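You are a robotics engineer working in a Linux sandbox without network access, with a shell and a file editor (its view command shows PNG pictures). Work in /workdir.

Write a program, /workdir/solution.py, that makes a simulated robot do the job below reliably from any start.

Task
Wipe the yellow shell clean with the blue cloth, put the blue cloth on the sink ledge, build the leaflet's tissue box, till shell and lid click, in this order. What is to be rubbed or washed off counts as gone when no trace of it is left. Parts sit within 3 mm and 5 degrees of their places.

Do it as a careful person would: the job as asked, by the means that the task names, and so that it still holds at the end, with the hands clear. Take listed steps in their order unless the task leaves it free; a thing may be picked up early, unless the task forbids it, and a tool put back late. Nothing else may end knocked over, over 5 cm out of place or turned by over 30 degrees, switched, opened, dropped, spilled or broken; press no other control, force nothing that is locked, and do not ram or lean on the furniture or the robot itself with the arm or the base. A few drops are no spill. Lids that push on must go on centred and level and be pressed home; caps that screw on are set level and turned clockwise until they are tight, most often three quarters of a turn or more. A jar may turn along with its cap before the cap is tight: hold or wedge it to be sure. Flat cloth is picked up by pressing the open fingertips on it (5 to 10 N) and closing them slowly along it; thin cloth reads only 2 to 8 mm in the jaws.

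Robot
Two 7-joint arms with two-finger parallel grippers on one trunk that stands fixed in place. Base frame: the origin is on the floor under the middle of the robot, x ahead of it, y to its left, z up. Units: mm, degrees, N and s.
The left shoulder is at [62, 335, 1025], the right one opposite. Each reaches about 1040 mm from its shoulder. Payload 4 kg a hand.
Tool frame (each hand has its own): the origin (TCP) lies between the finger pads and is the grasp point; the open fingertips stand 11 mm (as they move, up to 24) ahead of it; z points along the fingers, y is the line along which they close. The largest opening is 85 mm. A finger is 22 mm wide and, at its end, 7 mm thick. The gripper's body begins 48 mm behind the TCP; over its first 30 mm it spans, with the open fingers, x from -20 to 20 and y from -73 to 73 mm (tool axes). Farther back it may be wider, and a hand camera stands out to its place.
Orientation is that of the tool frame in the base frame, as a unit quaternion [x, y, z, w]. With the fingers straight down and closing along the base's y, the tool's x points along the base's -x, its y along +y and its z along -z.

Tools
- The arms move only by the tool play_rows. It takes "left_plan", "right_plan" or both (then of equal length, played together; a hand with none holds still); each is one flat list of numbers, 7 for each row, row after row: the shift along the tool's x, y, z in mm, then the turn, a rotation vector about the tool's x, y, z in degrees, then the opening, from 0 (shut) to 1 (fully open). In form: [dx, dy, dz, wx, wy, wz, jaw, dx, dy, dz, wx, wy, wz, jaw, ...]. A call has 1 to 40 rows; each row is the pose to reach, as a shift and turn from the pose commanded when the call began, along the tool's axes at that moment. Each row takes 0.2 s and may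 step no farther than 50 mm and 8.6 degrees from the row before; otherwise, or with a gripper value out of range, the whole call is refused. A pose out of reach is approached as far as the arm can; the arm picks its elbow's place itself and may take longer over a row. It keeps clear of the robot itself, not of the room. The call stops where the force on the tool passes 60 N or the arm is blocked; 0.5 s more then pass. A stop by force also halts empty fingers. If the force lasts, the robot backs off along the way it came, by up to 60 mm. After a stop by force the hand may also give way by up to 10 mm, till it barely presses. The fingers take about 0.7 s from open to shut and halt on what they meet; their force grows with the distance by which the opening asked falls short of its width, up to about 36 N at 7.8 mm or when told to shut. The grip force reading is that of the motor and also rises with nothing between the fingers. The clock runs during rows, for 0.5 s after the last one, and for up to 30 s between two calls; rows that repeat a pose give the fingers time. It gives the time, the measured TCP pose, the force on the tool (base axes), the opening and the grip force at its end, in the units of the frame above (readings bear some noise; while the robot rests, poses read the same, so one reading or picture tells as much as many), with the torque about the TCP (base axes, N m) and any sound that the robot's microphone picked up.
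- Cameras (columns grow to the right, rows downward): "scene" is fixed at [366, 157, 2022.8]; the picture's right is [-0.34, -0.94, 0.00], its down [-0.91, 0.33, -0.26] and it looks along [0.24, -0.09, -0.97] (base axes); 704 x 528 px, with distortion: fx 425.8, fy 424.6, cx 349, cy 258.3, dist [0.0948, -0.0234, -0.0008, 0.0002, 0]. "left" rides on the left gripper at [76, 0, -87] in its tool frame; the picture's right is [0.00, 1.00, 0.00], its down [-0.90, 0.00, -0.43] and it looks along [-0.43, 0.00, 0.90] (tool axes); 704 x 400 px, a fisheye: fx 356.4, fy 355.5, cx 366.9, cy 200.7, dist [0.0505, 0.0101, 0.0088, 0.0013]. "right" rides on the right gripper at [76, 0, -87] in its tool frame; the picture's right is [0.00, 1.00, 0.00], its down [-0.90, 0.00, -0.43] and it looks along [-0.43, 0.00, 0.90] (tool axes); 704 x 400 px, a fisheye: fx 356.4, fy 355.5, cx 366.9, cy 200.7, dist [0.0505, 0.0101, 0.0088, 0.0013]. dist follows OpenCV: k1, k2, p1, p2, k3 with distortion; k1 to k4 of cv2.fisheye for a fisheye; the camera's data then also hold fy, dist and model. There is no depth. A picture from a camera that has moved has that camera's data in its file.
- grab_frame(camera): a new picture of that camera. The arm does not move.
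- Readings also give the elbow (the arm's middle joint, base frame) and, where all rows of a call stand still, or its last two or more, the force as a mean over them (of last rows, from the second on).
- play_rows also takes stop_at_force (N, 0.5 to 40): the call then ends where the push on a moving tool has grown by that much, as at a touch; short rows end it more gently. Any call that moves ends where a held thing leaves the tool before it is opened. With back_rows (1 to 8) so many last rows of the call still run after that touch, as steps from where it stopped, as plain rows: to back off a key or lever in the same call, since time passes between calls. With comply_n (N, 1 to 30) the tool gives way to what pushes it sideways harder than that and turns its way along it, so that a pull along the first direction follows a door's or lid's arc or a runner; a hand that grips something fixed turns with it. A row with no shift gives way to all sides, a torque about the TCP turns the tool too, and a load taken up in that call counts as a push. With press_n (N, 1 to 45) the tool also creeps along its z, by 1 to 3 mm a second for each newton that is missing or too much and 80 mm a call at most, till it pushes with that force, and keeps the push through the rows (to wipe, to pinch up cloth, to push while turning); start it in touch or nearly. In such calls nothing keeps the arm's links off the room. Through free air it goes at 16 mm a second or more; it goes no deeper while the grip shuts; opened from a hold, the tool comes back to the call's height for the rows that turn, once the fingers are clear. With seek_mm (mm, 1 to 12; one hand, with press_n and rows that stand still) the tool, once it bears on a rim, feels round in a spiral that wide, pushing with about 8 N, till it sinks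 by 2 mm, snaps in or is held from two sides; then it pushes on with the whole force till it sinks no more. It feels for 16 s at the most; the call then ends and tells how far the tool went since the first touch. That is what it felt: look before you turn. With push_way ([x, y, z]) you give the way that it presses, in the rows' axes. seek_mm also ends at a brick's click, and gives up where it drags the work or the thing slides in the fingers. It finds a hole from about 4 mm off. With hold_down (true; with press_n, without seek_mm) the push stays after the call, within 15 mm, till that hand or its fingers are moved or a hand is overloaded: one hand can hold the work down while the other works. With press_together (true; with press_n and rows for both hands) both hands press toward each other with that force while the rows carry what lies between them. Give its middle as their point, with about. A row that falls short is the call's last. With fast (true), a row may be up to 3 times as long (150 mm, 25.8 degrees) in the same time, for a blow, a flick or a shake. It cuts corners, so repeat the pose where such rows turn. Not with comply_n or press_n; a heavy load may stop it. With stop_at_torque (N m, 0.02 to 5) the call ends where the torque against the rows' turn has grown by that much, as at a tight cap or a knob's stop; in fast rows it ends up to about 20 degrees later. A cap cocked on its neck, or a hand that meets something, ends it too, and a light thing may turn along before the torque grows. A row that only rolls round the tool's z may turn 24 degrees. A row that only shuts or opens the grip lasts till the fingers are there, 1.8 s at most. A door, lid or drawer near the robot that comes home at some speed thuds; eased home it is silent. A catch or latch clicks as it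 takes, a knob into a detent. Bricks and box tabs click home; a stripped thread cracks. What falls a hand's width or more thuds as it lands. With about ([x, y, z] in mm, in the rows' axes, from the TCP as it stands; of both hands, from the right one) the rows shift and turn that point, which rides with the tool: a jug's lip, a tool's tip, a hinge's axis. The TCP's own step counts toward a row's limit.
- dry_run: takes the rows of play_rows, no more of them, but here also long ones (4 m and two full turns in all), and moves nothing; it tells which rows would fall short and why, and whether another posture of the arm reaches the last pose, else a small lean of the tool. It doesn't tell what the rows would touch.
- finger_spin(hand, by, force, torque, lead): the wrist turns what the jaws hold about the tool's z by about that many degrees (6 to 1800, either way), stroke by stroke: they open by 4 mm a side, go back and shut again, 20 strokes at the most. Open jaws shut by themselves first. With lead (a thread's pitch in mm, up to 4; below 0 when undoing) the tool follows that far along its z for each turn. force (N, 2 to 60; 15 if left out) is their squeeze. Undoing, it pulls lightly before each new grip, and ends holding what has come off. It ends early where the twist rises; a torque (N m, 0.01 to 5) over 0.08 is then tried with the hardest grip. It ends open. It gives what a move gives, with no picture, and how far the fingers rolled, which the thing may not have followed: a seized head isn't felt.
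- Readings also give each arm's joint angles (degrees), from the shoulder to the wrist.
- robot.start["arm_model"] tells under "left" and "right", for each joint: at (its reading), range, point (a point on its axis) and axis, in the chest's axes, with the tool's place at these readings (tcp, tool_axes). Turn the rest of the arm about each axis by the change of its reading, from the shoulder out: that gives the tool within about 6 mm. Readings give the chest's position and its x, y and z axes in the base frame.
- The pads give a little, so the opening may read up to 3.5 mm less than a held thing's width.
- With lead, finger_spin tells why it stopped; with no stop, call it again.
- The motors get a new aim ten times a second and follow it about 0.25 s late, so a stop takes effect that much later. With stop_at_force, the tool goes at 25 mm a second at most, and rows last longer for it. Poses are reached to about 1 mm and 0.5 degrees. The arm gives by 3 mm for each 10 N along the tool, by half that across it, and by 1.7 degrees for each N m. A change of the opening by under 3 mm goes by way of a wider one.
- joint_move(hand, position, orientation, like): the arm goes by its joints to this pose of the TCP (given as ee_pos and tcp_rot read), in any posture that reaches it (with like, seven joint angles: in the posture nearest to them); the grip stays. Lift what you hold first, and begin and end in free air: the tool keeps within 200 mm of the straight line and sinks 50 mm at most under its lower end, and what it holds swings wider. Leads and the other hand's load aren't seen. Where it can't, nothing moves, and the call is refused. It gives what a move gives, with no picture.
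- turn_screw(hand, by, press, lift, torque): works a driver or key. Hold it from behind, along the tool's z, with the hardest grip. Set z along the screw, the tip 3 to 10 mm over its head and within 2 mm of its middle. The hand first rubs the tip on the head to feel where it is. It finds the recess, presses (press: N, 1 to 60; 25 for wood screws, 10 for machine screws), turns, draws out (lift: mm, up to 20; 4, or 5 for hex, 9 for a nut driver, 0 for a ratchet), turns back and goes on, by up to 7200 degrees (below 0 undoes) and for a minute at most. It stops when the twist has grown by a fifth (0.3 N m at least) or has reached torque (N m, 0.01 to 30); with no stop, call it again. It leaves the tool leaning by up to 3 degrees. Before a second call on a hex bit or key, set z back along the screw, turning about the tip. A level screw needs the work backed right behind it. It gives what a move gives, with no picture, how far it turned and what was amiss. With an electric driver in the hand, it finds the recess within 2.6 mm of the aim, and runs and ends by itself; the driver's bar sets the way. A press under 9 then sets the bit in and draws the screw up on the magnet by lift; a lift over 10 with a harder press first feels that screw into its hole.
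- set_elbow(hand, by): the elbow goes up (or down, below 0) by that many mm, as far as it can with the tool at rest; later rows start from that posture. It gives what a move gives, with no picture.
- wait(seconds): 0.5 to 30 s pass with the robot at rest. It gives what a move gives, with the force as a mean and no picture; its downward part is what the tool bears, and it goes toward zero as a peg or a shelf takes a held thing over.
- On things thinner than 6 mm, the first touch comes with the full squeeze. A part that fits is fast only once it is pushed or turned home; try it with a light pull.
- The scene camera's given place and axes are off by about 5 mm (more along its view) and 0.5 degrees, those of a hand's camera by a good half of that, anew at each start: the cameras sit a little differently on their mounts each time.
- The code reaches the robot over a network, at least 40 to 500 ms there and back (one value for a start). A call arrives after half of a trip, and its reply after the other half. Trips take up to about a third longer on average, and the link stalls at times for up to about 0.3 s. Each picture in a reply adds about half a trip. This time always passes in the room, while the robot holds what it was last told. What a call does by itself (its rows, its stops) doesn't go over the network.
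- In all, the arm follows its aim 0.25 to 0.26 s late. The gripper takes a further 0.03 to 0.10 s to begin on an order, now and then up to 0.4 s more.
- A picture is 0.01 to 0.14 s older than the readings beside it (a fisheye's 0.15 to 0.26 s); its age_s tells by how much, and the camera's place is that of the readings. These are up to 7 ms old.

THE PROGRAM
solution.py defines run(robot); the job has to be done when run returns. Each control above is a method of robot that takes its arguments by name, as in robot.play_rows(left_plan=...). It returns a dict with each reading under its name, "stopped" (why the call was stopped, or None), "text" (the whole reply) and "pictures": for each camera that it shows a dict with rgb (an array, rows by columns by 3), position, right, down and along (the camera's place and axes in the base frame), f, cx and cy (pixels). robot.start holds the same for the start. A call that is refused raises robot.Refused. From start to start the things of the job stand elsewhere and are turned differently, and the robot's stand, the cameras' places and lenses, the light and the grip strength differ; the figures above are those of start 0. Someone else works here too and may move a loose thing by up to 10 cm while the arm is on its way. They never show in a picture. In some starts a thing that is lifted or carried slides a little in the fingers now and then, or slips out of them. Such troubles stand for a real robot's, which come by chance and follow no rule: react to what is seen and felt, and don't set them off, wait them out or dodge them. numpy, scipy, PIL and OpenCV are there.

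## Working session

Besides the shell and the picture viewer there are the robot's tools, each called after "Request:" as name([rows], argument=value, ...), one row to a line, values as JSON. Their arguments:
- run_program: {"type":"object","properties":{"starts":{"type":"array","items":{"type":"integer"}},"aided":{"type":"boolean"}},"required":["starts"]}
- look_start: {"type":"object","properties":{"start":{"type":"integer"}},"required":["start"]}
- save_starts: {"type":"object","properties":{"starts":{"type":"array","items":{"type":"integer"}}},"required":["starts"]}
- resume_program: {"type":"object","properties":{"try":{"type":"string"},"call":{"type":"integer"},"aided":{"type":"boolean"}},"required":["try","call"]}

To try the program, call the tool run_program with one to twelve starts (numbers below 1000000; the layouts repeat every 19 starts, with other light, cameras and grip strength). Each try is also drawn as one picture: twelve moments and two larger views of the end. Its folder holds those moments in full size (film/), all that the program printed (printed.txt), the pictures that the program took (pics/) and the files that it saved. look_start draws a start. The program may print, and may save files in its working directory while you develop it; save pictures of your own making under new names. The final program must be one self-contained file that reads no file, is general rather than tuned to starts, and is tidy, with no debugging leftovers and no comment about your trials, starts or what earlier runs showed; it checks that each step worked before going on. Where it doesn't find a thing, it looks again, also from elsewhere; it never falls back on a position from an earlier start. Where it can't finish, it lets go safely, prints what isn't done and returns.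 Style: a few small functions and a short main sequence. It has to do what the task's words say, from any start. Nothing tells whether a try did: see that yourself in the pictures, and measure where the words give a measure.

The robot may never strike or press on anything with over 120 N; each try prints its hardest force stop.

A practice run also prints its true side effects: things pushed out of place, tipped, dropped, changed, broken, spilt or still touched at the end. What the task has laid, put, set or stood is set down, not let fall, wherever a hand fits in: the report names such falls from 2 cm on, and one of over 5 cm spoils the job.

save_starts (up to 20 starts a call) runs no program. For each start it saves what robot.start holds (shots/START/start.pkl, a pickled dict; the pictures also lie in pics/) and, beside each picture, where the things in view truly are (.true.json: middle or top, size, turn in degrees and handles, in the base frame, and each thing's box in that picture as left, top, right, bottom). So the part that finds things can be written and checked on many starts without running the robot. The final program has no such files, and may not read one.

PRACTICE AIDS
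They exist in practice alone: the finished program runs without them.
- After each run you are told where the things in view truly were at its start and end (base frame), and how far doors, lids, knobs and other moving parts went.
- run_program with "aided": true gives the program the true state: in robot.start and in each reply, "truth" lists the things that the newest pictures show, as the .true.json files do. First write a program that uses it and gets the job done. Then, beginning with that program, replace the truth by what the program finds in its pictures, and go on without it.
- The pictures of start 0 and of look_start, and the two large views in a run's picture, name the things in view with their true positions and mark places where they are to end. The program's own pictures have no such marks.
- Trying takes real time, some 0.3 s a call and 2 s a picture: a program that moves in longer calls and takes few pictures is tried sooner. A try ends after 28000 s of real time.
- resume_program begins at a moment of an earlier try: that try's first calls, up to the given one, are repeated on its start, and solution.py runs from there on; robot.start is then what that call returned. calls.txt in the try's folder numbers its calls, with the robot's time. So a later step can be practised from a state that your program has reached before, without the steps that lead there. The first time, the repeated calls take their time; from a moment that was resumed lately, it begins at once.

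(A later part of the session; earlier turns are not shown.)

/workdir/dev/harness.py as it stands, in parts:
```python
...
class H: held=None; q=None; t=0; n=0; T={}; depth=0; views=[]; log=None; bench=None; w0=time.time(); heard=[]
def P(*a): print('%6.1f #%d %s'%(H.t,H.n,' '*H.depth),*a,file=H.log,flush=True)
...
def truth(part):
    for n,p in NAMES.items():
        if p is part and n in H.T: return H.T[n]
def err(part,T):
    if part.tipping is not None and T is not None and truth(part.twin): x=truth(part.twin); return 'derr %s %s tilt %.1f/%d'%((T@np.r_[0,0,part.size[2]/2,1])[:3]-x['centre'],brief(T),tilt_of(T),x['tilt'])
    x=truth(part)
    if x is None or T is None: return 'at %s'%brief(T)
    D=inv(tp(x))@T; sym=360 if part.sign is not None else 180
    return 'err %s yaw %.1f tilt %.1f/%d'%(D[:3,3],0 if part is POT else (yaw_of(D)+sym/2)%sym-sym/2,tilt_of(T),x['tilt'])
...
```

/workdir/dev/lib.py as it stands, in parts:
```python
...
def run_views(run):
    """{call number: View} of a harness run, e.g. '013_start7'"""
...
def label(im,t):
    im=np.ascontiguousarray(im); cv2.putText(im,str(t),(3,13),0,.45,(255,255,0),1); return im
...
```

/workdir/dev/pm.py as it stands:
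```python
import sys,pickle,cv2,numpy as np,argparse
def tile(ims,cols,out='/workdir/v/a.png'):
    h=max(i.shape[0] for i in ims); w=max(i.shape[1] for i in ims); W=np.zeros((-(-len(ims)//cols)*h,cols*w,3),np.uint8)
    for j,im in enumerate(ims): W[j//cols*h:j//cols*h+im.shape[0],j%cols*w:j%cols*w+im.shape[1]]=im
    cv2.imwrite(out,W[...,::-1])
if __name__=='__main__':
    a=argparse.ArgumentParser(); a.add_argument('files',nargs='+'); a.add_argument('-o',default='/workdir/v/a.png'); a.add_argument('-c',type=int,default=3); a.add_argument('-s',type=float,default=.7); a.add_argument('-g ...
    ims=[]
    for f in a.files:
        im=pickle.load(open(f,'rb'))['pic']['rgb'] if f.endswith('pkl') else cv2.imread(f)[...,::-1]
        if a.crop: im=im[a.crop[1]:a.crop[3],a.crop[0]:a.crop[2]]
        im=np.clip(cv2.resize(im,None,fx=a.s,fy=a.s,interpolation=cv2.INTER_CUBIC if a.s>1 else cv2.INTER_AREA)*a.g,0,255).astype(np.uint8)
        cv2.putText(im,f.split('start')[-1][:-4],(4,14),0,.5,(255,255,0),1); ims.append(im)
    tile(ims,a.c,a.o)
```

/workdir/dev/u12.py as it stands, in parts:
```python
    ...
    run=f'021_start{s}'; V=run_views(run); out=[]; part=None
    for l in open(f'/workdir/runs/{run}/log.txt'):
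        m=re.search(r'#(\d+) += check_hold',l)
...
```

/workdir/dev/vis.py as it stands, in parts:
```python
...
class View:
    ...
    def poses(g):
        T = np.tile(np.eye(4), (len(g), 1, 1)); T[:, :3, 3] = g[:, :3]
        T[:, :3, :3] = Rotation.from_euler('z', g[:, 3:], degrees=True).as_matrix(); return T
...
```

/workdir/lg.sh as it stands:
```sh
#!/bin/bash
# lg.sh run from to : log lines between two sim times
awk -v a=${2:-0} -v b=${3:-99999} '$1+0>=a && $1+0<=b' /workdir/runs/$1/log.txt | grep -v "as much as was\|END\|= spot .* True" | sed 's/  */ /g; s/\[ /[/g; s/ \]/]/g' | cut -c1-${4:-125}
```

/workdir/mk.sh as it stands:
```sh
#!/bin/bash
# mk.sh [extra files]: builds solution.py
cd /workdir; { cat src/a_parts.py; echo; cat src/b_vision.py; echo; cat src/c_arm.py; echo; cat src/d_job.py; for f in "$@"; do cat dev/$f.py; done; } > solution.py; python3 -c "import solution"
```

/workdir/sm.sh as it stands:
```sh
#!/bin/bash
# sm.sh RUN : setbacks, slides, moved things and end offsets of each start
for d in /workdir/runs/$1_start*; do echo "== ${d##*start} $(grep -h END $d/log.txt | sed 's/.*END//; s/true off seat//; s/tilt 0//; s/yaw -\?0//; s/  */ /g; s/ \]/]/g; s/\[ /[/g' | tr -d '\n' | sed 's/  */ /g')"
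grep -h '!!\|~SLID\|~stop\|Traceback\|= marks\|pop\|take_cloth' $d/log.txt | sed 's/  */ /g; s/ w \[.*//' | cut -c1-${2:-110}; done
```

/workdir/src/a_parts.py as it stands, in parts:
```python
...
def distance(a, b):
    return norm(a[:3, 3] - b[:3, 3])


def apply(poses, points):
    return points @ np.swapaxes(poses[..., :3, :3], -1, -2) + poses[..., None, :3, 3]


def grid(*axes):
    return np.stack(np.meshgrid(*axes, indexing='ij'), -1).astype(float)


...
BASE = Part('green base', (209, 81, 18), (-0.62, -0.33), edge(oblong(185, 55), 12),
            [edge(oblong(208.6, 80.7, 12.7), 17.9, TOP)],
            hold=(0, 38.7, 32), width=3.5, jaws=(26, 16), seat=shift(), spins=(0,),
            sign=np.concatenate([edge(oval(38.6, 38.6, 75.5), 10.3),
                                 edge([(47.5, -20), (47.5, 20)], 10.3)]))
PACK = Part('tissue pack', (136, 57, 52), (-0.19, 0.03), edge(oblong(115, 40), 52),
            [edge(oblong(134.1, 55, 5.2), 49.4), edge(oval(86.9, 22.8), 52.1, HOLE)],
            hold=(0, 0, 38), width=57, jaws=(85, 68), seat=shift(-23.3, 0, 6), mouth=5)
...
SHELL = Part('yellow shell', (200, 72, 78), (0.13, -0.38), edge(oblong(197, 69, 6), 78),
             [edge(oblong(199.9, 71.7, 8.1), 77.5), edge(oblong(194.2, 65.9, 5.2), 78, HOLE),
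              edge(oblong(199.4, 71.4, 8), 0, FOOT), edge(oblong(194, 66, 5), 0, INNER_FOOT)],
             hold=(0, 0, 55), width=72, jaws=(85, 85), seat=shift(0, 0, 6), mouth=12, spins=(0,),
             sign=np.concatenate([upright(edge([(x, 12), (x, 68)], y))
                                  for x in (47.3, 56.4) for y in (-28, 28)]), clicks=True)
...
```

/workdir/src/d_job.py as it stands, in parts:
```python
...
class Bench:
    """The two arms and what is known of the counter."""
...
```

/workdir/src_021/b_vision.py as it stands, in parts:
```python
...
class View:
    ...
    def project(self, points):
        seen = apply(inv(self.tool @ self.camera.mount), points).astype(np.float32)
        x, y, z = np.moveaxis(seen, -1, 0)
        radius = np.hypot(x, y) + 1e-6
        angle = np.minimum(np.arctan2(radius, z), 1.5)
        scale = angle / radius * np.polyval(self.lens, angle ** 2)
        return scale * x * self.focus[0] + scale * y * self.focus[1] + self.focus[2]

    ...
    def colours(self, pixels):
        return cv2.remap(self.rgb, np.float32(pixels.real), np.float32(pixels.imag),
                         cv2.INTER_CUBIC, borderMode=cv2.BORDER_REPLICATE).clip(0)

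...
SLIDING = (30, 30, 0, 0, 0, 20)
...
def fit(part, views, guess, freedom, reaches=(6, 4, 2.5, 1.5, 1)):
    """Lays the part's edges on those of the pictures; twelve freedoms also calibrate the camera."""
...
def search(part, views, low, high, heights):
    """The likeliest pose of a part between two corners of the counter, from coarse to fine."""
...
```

```bash
cd /workdir; diff -r src_021 src | grep -c '^[<>]'; ./mk.sh harness && grep -n "def make_room" -A9 solution.py; cat dev/nowipe.py dev/drop.py
```

```text
95
944:    def make_room(self, part, hold):
945-        """Moves away a tall neighbour that the hand would meet; tells whether there was one."""
946-        pose = self.poses[part]
947-        for other in self.crowd(part, pose, hold):
948-            if other in (SHELL, POT) and other not in self.built and part.name != POT.name:
949-                self.persist(other, lambda: self.move_aside(other, (part.room, pose)))
950-                return True
951-
952-    def fetch(self, part, goal, arms=None):
953-        """Picks a part up so that it can go to a goal, by way of another place if need be; gives the arm."""
Bench.wipe_shell=Bench.cloth_to_ledge=lambda self:None

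# ---- drop injector: lets the listed parts fall once, at a random row of their carry
DROP=[DIVIDER,POT]; PARTS=(BASE,SHELL,DIVIDER,POT)
_play=Arm.play; H.rows={}
def play(self,rows,**o):
    p=self.load
    if p in DROP:
        if p not in H.rows: H.rows[p]=int(np.random.default_rng(int(self.robot.start['pictures']['left']['rgb'].sum())+len(p.name)).integers(*DROP_ROWS[p is POT])); P('will drop after rows',H.rows[p])
        k=H.rows[p]; H.rows[p]-=len(rows)
        if k<len(rows) and not o:
            DROP.remove(p); rows=np.array(rows,float); k=max(k,0)
            rows=np.vstack([rows]+[rows[-1:]]*12)[:min(k+12,40)]; rows[k:k+7,6]=min((self.read('grip_width')+25)/85,1); rows[k+3:,:6]=rows[k+3,:6]; rows[k+3:,2]-=np.minimum(np.arange(len(rows)-k-3),3)*15; P('DROP',brief(p),'from',brief(self.pose))
    return _play(self,rows,**o)
Arm.play=play; DROP_ROWS=((7,10),(7,9))
```

Request:
run_program(starts=[37,34,19,42], aided=true)

```text
start 37: the program ran to its end; ended at 787 s after 455 calls; force stops 0; side effects: none; picture: runs/022_start37/film.png
truly, at the start (base frame, mm): blue cloth middle [544.0, -353.0, 856.0], its own corners [[495.0, -240.0, 851.0], [497.0, -258.0, 860.0], [511.0, -243.0, 857.0], [509.0, -248.0, 855.0]], 27% lying open; yellow shell middle [627.0, -132.0, 889.0], turned -7.0 degrees; sink ledge top [537.0, -385.0, 850.0], turned -90.0 degrees; green box base middle [685.0, -3.0, 859.0], turned 12.0 degrees; slim tissue pack middle [798.0, 267.0, 876.0], turned -29.0 degrees; steel press frame middle [560.0, 540.0, 880.0], turned -90.0 degrees; green divider middle [615.0, 413.0, 894.0], turned -90.0 degrees; toothpick pot middle [681.0, 172.0, 897.0], turned -151.0 degrees; quilted lid middle [658.0, 540.0,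 879.0], turned -90.0 degrees
truly, at the end (base frame, mm): blue cloth middle [544.0, -383.0, 868.0], its own corners [[505.0, -301.0, 860.0], [496.0, -323.0, 870.0], [511.0, -308.0, 864.0], [508.0, -315.0, 861.0]], 18% lying open; yellow shell middle [624.0, 32.0, 895.0], turned 135.0 degrees; sink ledge top [537.0, -385.0, 850.0], turned -90.0 degrees; green box base middle [624.0, 32.0, 859.0], turned 135.0 degrees; slim tissue pack middle [641.0, 15.0, 882.0], turned -45.0 degrees; steel press frame middle [641.0, 14.0, 916.0], turned 135.0 degrees; green divider middle [587.0, 69.0, 891.0], turned -45.0 degrees; toothpick pot middle [571.0, 85.0, 903.0], turned -134.0 degrees; quilted lid middle [641.0, 14.0, 935.0], turned 135.0 degrees; pine parts board middle [660.0, 505.0, 861.0], turned -90.0 degrees
truly, parts that move: towel dispenser cover turns from 0 (shut) to 80 (open) degrees: 0 at the start, 0 to 0 on the way, 0 at the end; soap pump slides from 0 (shut) to 14 (open) mm: -0 at the start, -0 to -0 on the way, -0 at the end; left top drawer slides from 0 (shut) to 400 (open) mm: 0 at the start, 0 to 0 on the way, 0 at the end

start 34: the program ran to its end; ended at 993 s after 559 calls; force stops 0; side effects: none; picture: runs/022_start34/film.png
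truly, at the start (base frame, mm): blue cloth middle [394.0, -503.0, 856.0], its own corners [[345.0, -390.0, 851.0], [347.0, -408.0, 860.0], [361.0, -393.0, 857.0], [359.0, -398.0, 855.0]], 27% lying open; yellow shell middle [667.0, -236.0, 889.0], turned 72.0 degrees; sink ledge top [387.0, -535.0, 850.0], turned -90.0 degrees; green box base middle [486.0, -109.0, 859.0], turned 114.0 degrees; slim tissue pack middle [510.0, 130.0, 876.0], turned 77.0 degrees; steel press frame middle [410.0, 390.0, 880.0], turned -90.0 degrees; green divider middle [465.0, 263.0, 894.0], turned -90.0 degrees; toothpick pot middle [496.0, -298.0, 897.0], turned -155.0 degrees; quilted lid middle [508.0, 390.0, 879.0], turned -90.0 degrees; pine parts board middle [510.0, 355.0, 861.0], turned -90.0 degrees
truly, at the end (base frame, mm): blue cloth middle [391.0, -508.0, 867.0], its own corners [[349.0, -432.0, 853.0], [345.0, -453.0, 864.0], [357.0, -440.0, 856.0], [354.0, -443.0, 856.0]], 17% lying open; yellow shell middle [486.0, -110.0, 895.0], turned 114.0 degrees; sink ledge top [387.0, -535.0, 850.0], turned -90.0 degrees; green box base middle [486.0, -110.0, 859.0], turned 114.0 degrees; slim tissue pack middle [496.0, -133.0, 882.0], turned 114.0 degrees; steel press frame middle [496.0, -133.0, 916.0], turned 115.0 degrees; green divider middle [464.0, -63.0, 891.0], turned -66.0 degrees; toothpick pot middle [456.0, -41.0, 903.0], turned 146.0 degrees; quilted lid middle [497.0, -133.0, 935.0], turned 114.0 degrees; pine parts board middle [510.0, 355.0, 861.0], turned -90.0 degrees; sink plug middle [660.0, 530.0, 873.0], turned -90.0 degrees; sponge middle [705.0, 395.0, 866.0]
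truly, parts that move: left top drawer slides from 0 (shut) to 400 (open) mm: 0 at the start, 0 to 0 on the way, 0 at the end
yellow shell: it is not where it was; trying again
green divider: it slipped out of the fingers; trying again

start 19: the program ran to its end; ended at 813 s after 467 calls; force stops 0; side effects: none; picture: runs/022_start19/film.png
truly, at the start (base frame, mm): blue cloth middle [544.0, -503.0, 856.0], its own corners [[495.0, -390.0, 851.0], [497.0, -408.0, 860.0], [511.0, -393.0, 857.0], [509.0, -398.0, 855.0]], 27% lying open; yellow shell middle [713.0, -266.0, 889.0], turned -162.0 degrees; sink ledge top [537.0, -535.0, 850.0], turned -90.0 degrees; green box base middle [759.0, -96.0, 859.0], turned 157.0 degrees; slim tissue pack middle [676.0, 114.0, 876.0], turned -15.0 degrees; steel press frame middle [550.0, 381.0, 880.0], turned -89.0 degrees; green divider middle [607.0, 255.0, 894.0], turned -89.0 degrees; toothpick pot middle [555.0, -155.0, 897.0], turned -89.0 degrees; quilted lid middle [648.0, 383.0, 879.0], turned -89.0 degrees
truly, at the end (base frame, mm): blue cloth middle [542.0, -547.0, 864.0], its own corners [[488.0, -461.0, 857.0], [498.0, -482.0, 881.0], [501.0, -461.0, 863.0], [496.0, -472.0, 863.0]], 21% lying open; yellow shell middle [608.0, -5.0, 895.0], turned 180.0 degrees; sink ledge top [537.0, -535.0, 850.0], turned -90.0 degrees; green box base middle [608.0, -5.0, 859.0], turned 180.0 degrees; slim tissue pack middle [633.0, -5.0, 882.0], turned 0.0 degrees; steel press frame middle [632.0, -5.0, 916.0], turned 180.0 degrees; green divider middle [556.0, -5.0, 891.0], turned 180.0 degrees; toothpick pot middle [532.0, -4.0, 903.0], turned -44.0 degrees; quilted lid middle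 [633.0, -5.0, 935.0], turned 179.0 degrees; pine parts board middle [650.0, 348.0, 861.0], turned -89.0 degrees
truly, parts that move: tap spout turns from 0 (shut) to 100 (open) degrees: 0 at the start, 0 to 0 on the way, 0 at the end

start 42: the program ran to its end; ended at 1006 s after 487 calls; force stops 0; side effects: none; picture: runs/022_start42/film.png
truly, at the start (base frame, mm): blue cloth middle [444.0, -403.0, 856.0], its own corners [[395.0, -290.0, 851.0], [397.0, -308.0, 860.0], [411.0, -293.0, 857.0], [409.0, -298.0, 855.0]], 27% lying open; yellow shell middle [468.0, -139.0, 889.0], turned -83.0 degrees; sink ledge top [437.0, -435.0, 850.0], turned -90.0 degrees; green box base middle [703.0, -44.0, 859.0], turned 174.0 degrees; slim tissue pack middle [518.0, 132.0, 876.0], turned -33.0 degrees; steel press frame middle [449.0, 450.0, 880.0], turned -92.0 degrees; green divider middle [499.0, 321.0, 894.0], turned -92.0 degrees; toothpick pot middle [498.0, 12.0, 897.0], turned -65.0 degrees; quilted lid middle [547.0, 447.0, 879.0], turned -92.0 degrees; pine parts board middle [548.0, 411.0, 861.0], turned -92.0 degrees
truly, at the end (base frame, mm): blue cloth middle [448.0, -427.0, 867.0], its own corners [[410.0, -358.0, 858.0], [408.0, -375.0, 889.0], [423.0, -360.0, 874.0], [414.0, -368.0, 864.0]], 15% lying open; yellow shell middle [689.0, 221.0, 895.0], turned 180.0 degrees; sink ledge top [437.0, -435.0, 850.0], turned -90.0 degrees; green box base middle [689.0, 221.0, 859.0], turned 180.0 degrees; slim tissue pack middle [713.0, 222.0, 882.0], turned 0.0 degrees; steel press frame middle [712.0, 222.0, 916.0], turned 180.0 degrees; green divider middle [637.0, 222.0, 891.0], turned 180.0 degrees; toothpick pot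 middle [614.0, 221.0, 903.0], turned 18.0 degrees; quilted lid middle [714.0, 221.0, 935.0], turned 180.0 degrees; pine parts board middle [548.0, 411.0, 861.0], turned -92.0 degrees
truly, parts that move: towel dispenser cover turns from 0 (shut) to 80 (open) degrees: 0 at the start, 0 to 0 on the way, 0 at the end
```

```bash
cd /workdir; ./sm.sh 022; grep -h "move_aside\|MOVED frame" runs/022_start*/log.txt | sed 's/  */ /g' | cut -c1-140; ./lg.sh 022_start34 640 860 140
```

```text
== 19  pack [-1.7 -0. 0.] frame [-0.7 -0. 0.] shell [0. 0. 0.] divider [0. -0.2 0.] pot [0.5 -1. 0.] yaw -44 lid [0. -0. 0.] yaw -1 
 126.6 #61 = marks spin 0 n 241 (array([-35., 31.]), array([36., 55.]))
 231.6 #117 = take_cloth w 8.2
 309.2 #149 = marks spin 0 n 0 
== 34  pack [-1.8 0.2 0.] frame [-1.8 0.2 0.] yaw 1 shell [0. 0. 0.] divider [1. -0.1 0.] pot [-0.3 -0.7 0.] yaw 32 lid [-0.5 -0.7 0.] 
 133.2 #61 = marks spin 0 n 258 (array([-34., 29.]), array([35., 55.]))
 243.1 #121 !! Setback locate it is not where it was
 363.1 #186 ~SLID shell [0.4 0.2 4.3] tilt 0 tcp (457,-286,1034|-15) w 71.6
 425.6 #220 = take_cloth w 8.8
 505.6 #252 = marks spin 0 n 0 
 772.5 #417 ~SLID divider [ 0.5 0.9 40.8] tilt 0 tcp (465,264,980|0) w 0.0
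 772.5 #417 ~stop stopped in row 6 (left hand): the held thing left the tool; the commanded pose is now the me
 772.5 #417 !! Setback fit_in it slipped out of the fingers
== 37  pack [-0.7 0. 0.] frame [-1.4 0.7 0.] shell [0. 0. 0.] divider [0. -0.5 0.] pot [-0.5 0. 0.] yaw -89 lid [0.3 0.7 0.] 
 127.3 #61 = marks spin 0 n 246 (array([-36., 31.]), array([36., 55.]))
 231.3 #121 = take_cloth w 9.1
 312.2 #153 = marks spin 0 n 0 
== 42  pack [-0.7 -1. 0.] frame [0.3 -1. 0.] shell [0. 0. 0.] divider [-1. -0.2 0.] pot [-0.5 0. 0.] yaw 18 lid [0. 0. 0.] 
 151.7 #61 = marks spin 0 n 278 (array([-37., 31.]), array([37., 55.]))
 274.5 #120 = take_cloth w 9.0
 363.7 #152 = marks spin 0 n 0 
 315.5 #152 move_aside shell [[[arr3 arr3]] (759,-96,850|157)]
 138.4 #64 move_aside pot [.. (471,-285,850|0)]
 651.8 #343 = feel touch (495,-133,927|-65) short 4.9 F [-0.5 -0.2 0.9]
 651.8 #343 = insert true off seat [-0.5 0.7 0.] yaw 1 tilt 0
 668.3 #357 = inspect L err [0.5 0.4 0.] yaw 0.1 tilt 0.0/0 ag 0.93
 668.3 #357 = seated True ag 0.78 true off seat [-0.9 -0.2 0.] yaw 1 tilt 0
 668.3 #357 fit_in shell
 682.2 #364 = inspect R err [0.4 -0.1 0.] yaw 0.2 tilt 0.0/0 ag 0.93
 693.0 #370 = locate shell err [-0.4 -0.5 0.2] yaw -0.1 tilt 0.0/0 ag [0.89, 0.89]
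 708.5 #380 = grasp R w 72.0 lean 0
 716.8 #384 = check_hold err [-0.5 0.1 1.3] yaw -0.2 tilt 0.1/0 ag 0.88
 726.0 #388 ~ heard: snap
 726.0 #388 = feel touch (486,-109,912|114) short 4.2 F [0.2 -1. -0.6]
 726.0 #388 = insert true off seat [0. 0. 0.] yaw 0 tilt 0
 729.5 #391 = seated True ag 0.88 true off seat [0. 0. 0.] yaw 0 tilt 0
 729.5 #391 fit_in divider
 742.1 #398 = inspect L err [-0.1 0.3 0.] yaw 0.1 tilt 0.0/0 ag 0.8
 753.0 #404 = locate divider err [0.1 -0.5 1.3] yaw -0.3 tilt 0.0/0 ag [0.86, 0.9]
 770.2 #416 = grasp L w 2.8 lean 0
 772.5 #417 ~SLID divider [0.5 0.9 40.8] tilt 0 tcp (465,264,980|0) w 0.0
 772.5 #417 ~stop stopped in row 6 (left hand): the held thing left the tool; the commanded pose is now the measured one
 772.5 #417 !! Setback fit_in it slipped out of the fingers w [0.0, 85.0]
 772.5 #417 let_go
 776.4 #420 = seated False ag 0.9 true off seat [-133. -296.2 3.] yaw -24 tilt 0
 776.4 #420 find divider (465,264,850|0)
 782.6 #426 = spot divider 1 err [-0.2 0.2 -0.2] yaw 0.1 tilt 0.0/0 ag [0.82]
 782.6 #426 fit_in divider
 794.5 #432 = inspect L err [-0.2 0.4 0.] yaw 0.1 tilt 0.0/0 ag 0.83
 805.4 #438 = locate divider err [-0.4 -0.4 0.6] yaw -0.7 tilt 0.0/0 ag [0.87, 0.79]
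 821.0 #449 = grasp L w 2.8 lean 0
 826.5 #451 = check_hold err [-0.3 0.3 0.1] yaw -0.2 tilt 0.1/0 ag 0.79
 833.7 #454 = insert true off seat [1. -0.1 14.] yaw 0 tilt 0
 835.0 #455 ~MOVED divider [465.0, -63.0, 905.0] -> [465.0, -63.0, 891.0] yaw -66.0 -66.0 tilt 0 tcp [465. -63. 949.]
 846.0 #463 = inspect L err [0.3 0.7 0.] yaw 0.1 tilt 0.0/0 ag 0.76
 853.5 #466 = feel touch (460,-58,950|-66) short 6.2 F [0.5 -0.2 0.2]
 855.2 #467 = press 6 z 949.6 F [0.3 0. 5.4]
 858.0 #469 = height_of -0.7
 858.0 #469 = seated True ag 0.76 true off seat [1. -0.1 0.] yaw 0 tilt 0
 858.0 #469 fit_in pot
```

```bash
cd /workdir; cat > dev/wall.py <<'E'

# ---- forces the shell to be carried by its wall once
PARTS=(BASE,PACK,SHELL)
_crowd=Bench.crowd; _sd=Bench.set_down; H.wall=True
def crowd(b,part,pose,hold):
    if H.wall and part is SHELL and not hold[1,3] and PACK in b.built and distance(pose,b.poses[SHELL])<1: return [PACK]
    return _crowd(b,part,pose,hold)
def set_down(b,arm,goal):
    p=arm.load; _sd(b,arm,goal)
    if p is SHELL and PACK in b.built: H.wall=False; P('WALL set down',err(SHELL,goal))
Bench.crowd=crowd; Bench.set_down=set_down
E
./mk.sh harness nowipe wall
```

```text
(no output)
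```

Request:
run_program(starts=[36,38,43], aided=true)

```text
start 36: the program ran to its end; ended at 410 s after 231 calls; force stops 0; side effects: none; picture: runs/023_start36/film.png
truly, at the start (base frame, mm): blue cloth middle [494.0, -503.0, 856.0], its own corners [[445.0, -390.0, 851.0], [447.0, -408.0, 860.0], [461.0, -393.0, 857.0], [459.0, -398.0, 855.0]], 27% lying open; yellow shell middle [589.0, -219.0, 889.0], turned 90.0 degrees; sink ledge top [487.0, -535.0, 850.0], turned -90.0 degrees; green box base middle [602.0, 24.0, 859.0], turned -83.0 degrees; slim tissue pack middle [721.0, 233.0, 884.0], turned -12.0 degrees; steel press frame middle [510.0, 390.0, 880.0], turned -90.0 degrees; green divider middle [565.0, 263.0, 894.0], turned -90.0 degrees; toothpick pot middle [696.0, -182.0, 897.0], turned -131.0 degrees; quilted lid middle [608.0, 390.0, 879.0], turned -90.0 degrees
truly, at the end (base frame, mm): blue cloth middle [494.0, -503.0, 856.0], its own corners [[445.0, -390.0, 851.0], [447.0, -408.0, 860.0], [461.0, -393.0, 857.0], [459.0, -398.0, 855.0]], 27% lying open; yellow shell middle [572.0, 14.0, 895.0], turned -165.0 degrees; sink ledge top [487.0, -535.0, 850.0], turned -90.0 degrees; green box base middle [572.0, 14.0, 859.0], turned -165.0 degrees; slim tissue pack middle [593.0, 21.0, 882.0], turned 15.0 degrees; steel press frame middle [510.0, 390.0, 880.0], turned -90.0 degrees; green divider middle [565.0, 263.0, 894.0], turned -90.0 degrees; toothpick pot middle [696.0, -182.0, 897.0], turned -131.0 degrees; quilted lid middle [608.0, 390.0, 879.0], turned -90.0 degrees; pine parts board middle [610.0, 355.0, 861.0], turned -90.0 degrees
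truly, parts that move: towel dispenser cover turns from 0 (shut) to 80 (open) degrees: 0 at the start, 0 to 0 on the way, 0 at the end; soap pump slides from 0 (shut) to 14 (open) mm: -0 at the start, -0 to -0 on the way, -0 at the end
green base: it is not where it was; trying again

start 38: the program ran to its end; ended at 399 s after 190 calls; force stops 0; side effects: none; picture: runs/023_start38/film.png
truly, at the start (base frame, mm): blue cloth middle [544.0, -503.0, 856.0], its own corners [[495.0, -390.0, 851.0], [497.0, -408.0, 860.0], [511.0, -393.0, 857.0], [509.0, -398.0, 855.0]], 27% lying open; yellow shell middle [713.0, -266.0, 889.0], turned -162.0 degrees; sink ledge top [537.0, -535.0, 850.0], turned -90.0 degrees; green box base middle [759.0, -96.0, 859.0], turned 157.0 degrees; slim tissue pack middle [676.0, 114.0, 876.0], turned -15.0 degrees; steel press frame middle [550.0, 381.0, 880.0], turned -89.0 degrees; green divider middle [607.0, 255.0, 894.0], turned -89.0 degrees; toothpick pot middle [555.0, -155.0, 897.0], turned -89.0 degrees; quilted lid middle [648.0, 383.0, 879.0], turned -89.0 degrees; pine parts board middle [650.0, 348.0, 861.0], turned -89.0 degrees
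truly, at the end (base frame, mm): blue cloth middle [544.0, -503.0, 856.0], its own corners [[495.0, -390.0, 851.0], [497.0, -408.0, 860.0], [511.0, -393.0, 857.0], [509.0, -398.0, 855.0]], 27% lying open; yellow shell middle [603.0, -14.0, 895.0], turned -180.0 degrees; sink ledge top [537.0, -535.0, 850.0], turned -90.0 degrees; green box base middle [603.0, -14.0, 859.0], turned -180.0 degrees; slim tissue pack middle [627.0, -14.0, 882.0], turned 0.0 degrees; steel press frame middle [550.0, 381.0, 880.0], turned -89.0 degrees; green divider middle [607.0, 255.0, 894.0], turned -89.0 degrees; toothpick pot middle [555.0, -155.0, 897.0], turned -89.0 degrees; quilted lid middle [648.0, 383.0, 879.0], turned -89.0 degrees; pine parts board middle [650.0, 348.0, 861.0], turned -89.0 degrees
truly, parts that move: towel dispenser cover turns from 0 (shut) to 80 (open) degrees: 0 at the start, 0 to 0 on the way, 0 at the end

start 43: the program ran to its end; ended at 432 s after 246 calls; force stops 0; side effects: none; picture: runs/023_start43/film.png
truly, at the start (base frame, mm): blue cloth middle [444.0, -453.0, 856.0], its own corners [[395.0, -340.0, 851.0], [397.0, -358.0, 860.0], [411.0, -343.0, 857.0], [409.0, -348.0, 855.0]], 27% lying open; yellow shell middle [505.0, -138.0, 889.0], turned -42.0 degrees; sink ledge top [437.0, -485.0, 850.0], turned -90.0 degrees; green box base middle [686.0, -136.0, 859.0], turned 90.0 degrees; slim tissue pack middle [582.0, 121.0, 876.0], turned 160.0 degrees; steel press frame middle [460.0, 440.0, 880.0], turned -90.0 degrees; green divider middle [515.0, 313.0, 894.0], turned -90.0 degrees; toothpick pot middle [557.0, 17.0, 897.0], turned -178.0 degrees; quilted lid middle [558.0, 440.0, 879.0], turned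 -90.0 degrees; pine parts board middle [560.0, 405.0, 861.0], turned -90.0 degrees
truly, at the end (base frame, mm): blue cloth middle [444.0, -453.0, 856.0], its own corners [[395.0, -340.0, 851.0], [397.0, -358.0, 860.0], [411.0, -343.0, 857.0], [409.0, -348.0, 855.0]], 27% lying open; yellow shell middle [450.0, 125.0, 895.0], turned 90.0 degrees; sink ledge top [437.0, -485.0, 850.0], turned -90.0 degrees; green box base middle [450.0, 125.0, 859.0], turned 90.0 degrees; slim tissue pack middle [450.0, 102.0, 882.0], turned 90.0 degrees; steel press frame middle [460.0, 440.0, 880.0], turned -90.0 degrees; green divider middle [515.0, 313.0, 894.0], turned -90.0 degrees; toothpick pot middle [557.0, 17.0, 897.0], turned -178.0 degrees; quilted lid middle [558.0, 440.0, 879.0], turned -90.0 degrees; pine parts board middle [560.0, 405.0, 861.0], turned -90.0 degrees
green base: it is not where it was; trying again
```

```bash
cd /workdir; for s in 36 38 43; do grep -A9 "bring shell" runs/023_start$s/log.txt | grep -v "spot\|inspect" | sed 's/  */ /g' | cut -c1-130; echo; done; grep -h "MOVED" runs/023_start*/log.txt | sed 's/  */ /g' | cut -c1-140
```

```text
 287.8 #158 bring shell (559,-195,850|-75)
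 310.9 #171 = locate shell err [0.1 0.5 0.6] yaw 0.2 tilt 0.0/0 ag [0.89, 0.91]
 325.8 #181 = grasp R w 2.7 lean 0
 333.4 #183 ~SLID shell [-0.4 0.1 3.7] tilt 0 tcp (591,-187,1036|-75) w 2.7
 334.8 #185 = check_hold err [ 0.2 -0. 4.6] yaw 0.4 tilt 0.3/0 ag 0.48
 341.9 #187 = feel touch (592,-186,914|-75) short 16.3 F [ 0. 0. -0.6]
 345.7 #190 WALL set down err [1.1 0.3 0. ] yaw -0.0 tilt 0.0/0
 362.3 #202 = locate shell err [ 0.5 -0.1 0.6] yaw -0.3 tilt 0.0/0 ag [0.9, 0.78]

 277.7 #129 bring shell (725,-165,850|180)
 305.3 #142 = locate shell err [1. 0.4 0.1] yaw 0.3 tilt 0.0/0 ag [0.75, 0.84]
 319.9 #150 = grasp R w 3.0 lean 0
 324.2 #152 ~SLID shell [ 0.3 -0.3 4.4] tilt 6 tcp (728,-202,1039|-0) w 3.0
 325.8 #154 = check_hold err [-2.6 -1. 5.3] yaw 0.1 tilt 6.0/6 ag 0.48
 334.5 #156 = feel touch (724,-198,915|0) short 16.9 F [-0.6 0. 2.3]
 339.0 #159 WALL set down err [0.2 1.1 0. ] yaw 0.0 tilt 0.0/0
 359.4 #171 = locate shell err [-0.1 -0.2 0. ] yaw -0.1 tilt 0.0/0 ag [0.82, 0.81]

 304.6 #168 bring shell (526,-115,850|0)
 327.6 #181 = locate shell err [0.4 0.2 0.5] yaw 0.3 tilt 0.0/0 ag [0.86, 0.84]
 350.6 #197 = grasp R w 2.8 lean 0
 356.2 #201 = check_hold err [0. 0.1 0.8] yaw -0.2 tilt 0.1/1 ag 0.49
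 363.6 #203 = feel touch (527,-81,910|0) short 13.0 F [-0.2 -0.8 0.4]
 367.3 #206 WALL set down err [0.2 0.5 0. ] yaw 0.0 tilt 0.0/0
 384.6 #218 = locate shell err [0.2 0.2 0.3] yaw 0.1 tilt 0.0/0 ag [0.81, 0.9]
 400.6 #229 = grasp R w 72.1 lean 0

 172.7 #83 ~MOVED base [574.0, 15.0, 859.0] -> [638.0, -6.0, 859.0] yaw -165.0 -161.0 tilt 0 tcp [575. 15. 902.]
 174.1 #84 ~MOVED base [638.0, -6.0, 859.0] -> [666.0, -24.0, 859.0] yaw -161.0 -152.0 tilt 0 tcp [575. 15. 902.]
 178.4 #88 ~MOVED base [686.0, -136.0, 859.0] -> [749.0, -109.0, 859.0] yaw 90.0 89.0 tilt 0 tcp [ 724. -132. 903.]
```

```bash
cd /workdir/dev; cat > u13.py <<'E'
from lib import *
import re
ims=[]
for run in sys.argv[1:]:
    V=run_views(run); ns=sorted(V)
    calls=[int(m[1]) for l in open(f'/workdir/runs/{run}/log.txt') if (m:=re.search(r'#(\d+) += marks',l))]
    for c in (calls[0],calls[-1]):
        i=ns.index(c); 
        for n in ns[i-3:i-1]:
            v=V[n]; T=fit(SHELL,[v],v.truth[SHELL],SLIDING)
            pts=grid(np.arange(76,0,-.5),[-36],np.arange(-98,98,.5))[:,0][...,::-1]
            im=v.colours(v.project(apply(T,pts))); im=np.clip((im-im.mean())*2.2+130,0,255).astype(np.uint8); ims.append(label(im,f'{run[-2:]} {n}'))
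tile(ims,4)
E
python3 u13.py 022_start37 022_start34 022_start19 022_start42 021_start32 021_start39
```

```text
(no output)
```

View /workdir/v/a.png

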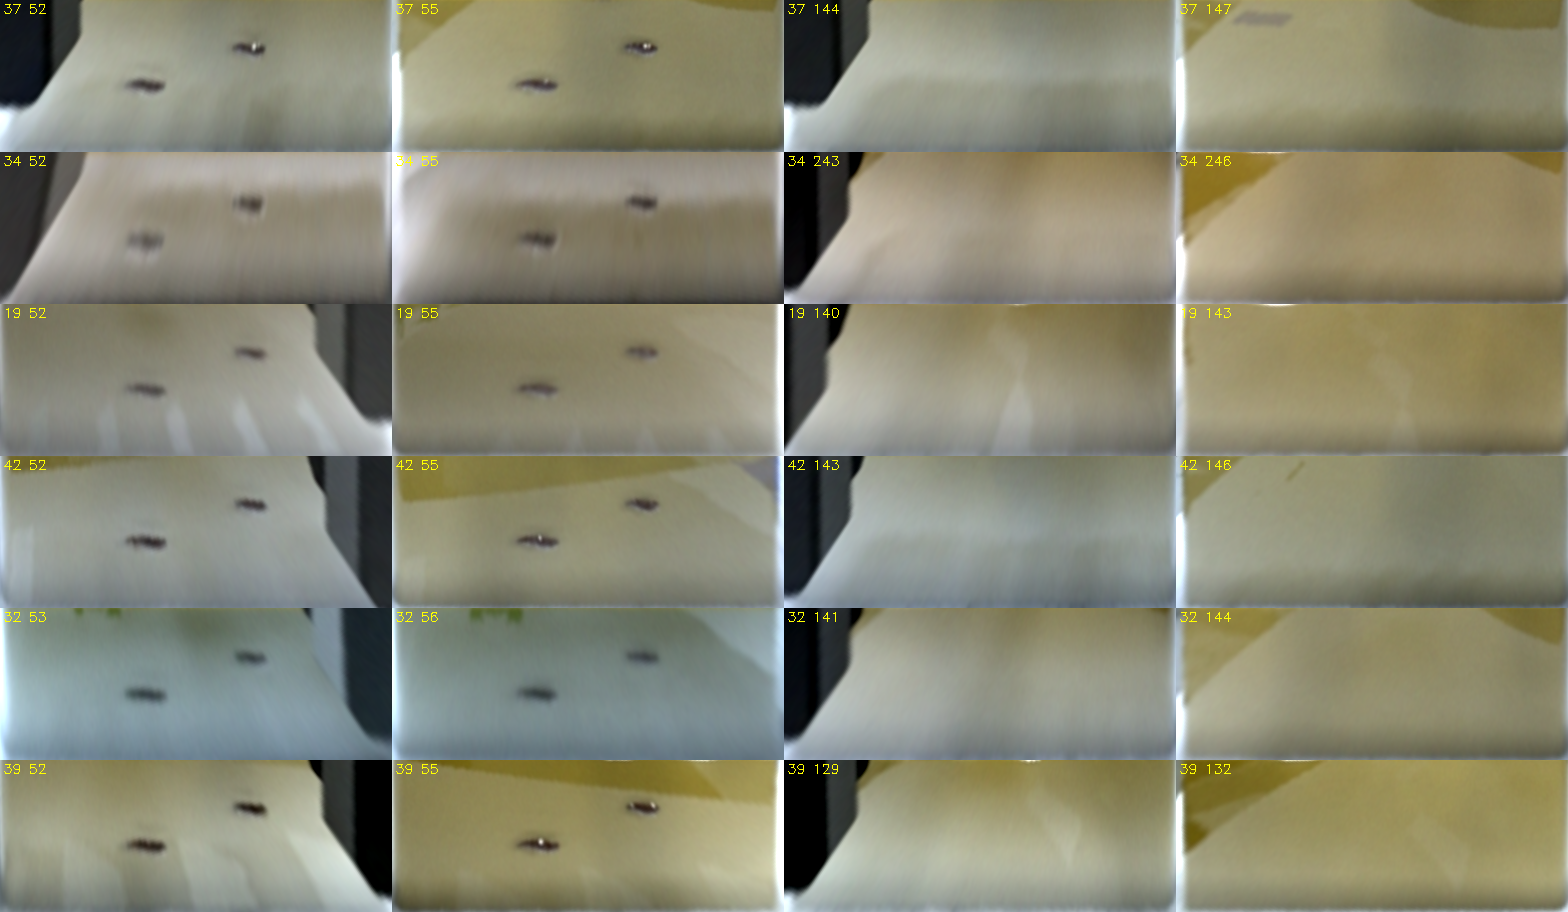

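```bash
cd /workdir; ./lg.sh 021_start38 975 1200 140; echo; ./lg.sh 021_start42 930 1000 140; awk 'length>110 {print FILENAME": "FNR": "length}' src/*.py
```

```text
 982.8 #506 ~SLID lid [0.2 -0.7 9.1] tilt 0 tcp (630,-16,960|1) w 0.0
 982.8 #506 ~ heard: snap
 982.8 #506 ~stop stopped in row 4 (left hand): the held thing left the tool; the commanded pose is now the measured one
 982.8 #506 !! Setback insert it slipped out of the fingers w [0.0, 85.3]
 982.8 #506 let_go
 987.1 #509 = seated True ag 0.76 true off seat [0. 0. 1.] yaw 0 tilt 0
 987.1 #509 let_go
 991.6 #510 wall 1979.1889395713806 cpu 43.835646769

 931.9 #450 = check_hold err [0.1 0.3 1.9] yaw -0.1 tilt 0.9/0 ag 0.73
 943.3 #456 = feel touch (712,220,954|-0) short 5.7 F [1.6 -0.6 1.6]
 945.3 #457 = press 6 z 953.3 F [0.4 -0.4 5.8]
 947.2 #458 = press 10 z 953.1 F [-2. -0.2 9.3]
 949.2 #459 ~ heard: snap
 949.2 #459 = press 13 z 952.1 F [-2.2 -0.5 13.5]
 952.7 #462 = insert true off seat [0. 1. 0.] yaw 0 tilt 0
 956.8 #465 = seated True ag 0.73 true off seat [0. 1. 0.] yaw 0 tilt 0
 956.8 #465 let_go
 961.0 #466 wall 1971.5177564620972 cpu 38.858707715
src/b_vision.py: 189: 119
src/b_vision.py: 190: 122
src/b_vision.py: 198: 113
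src/b_vision.py: 229: 112
src/d_job.py: 166: 111
src/d_job.py: 168: 111
src/d_job.py: 172: 111
src/d_job.py: 200: 112
src/d_job.py: 236: 111
src/d_job.py: 373: 121
src/d_job.py: 474: 111
src/d_job.py: 582: 115
```

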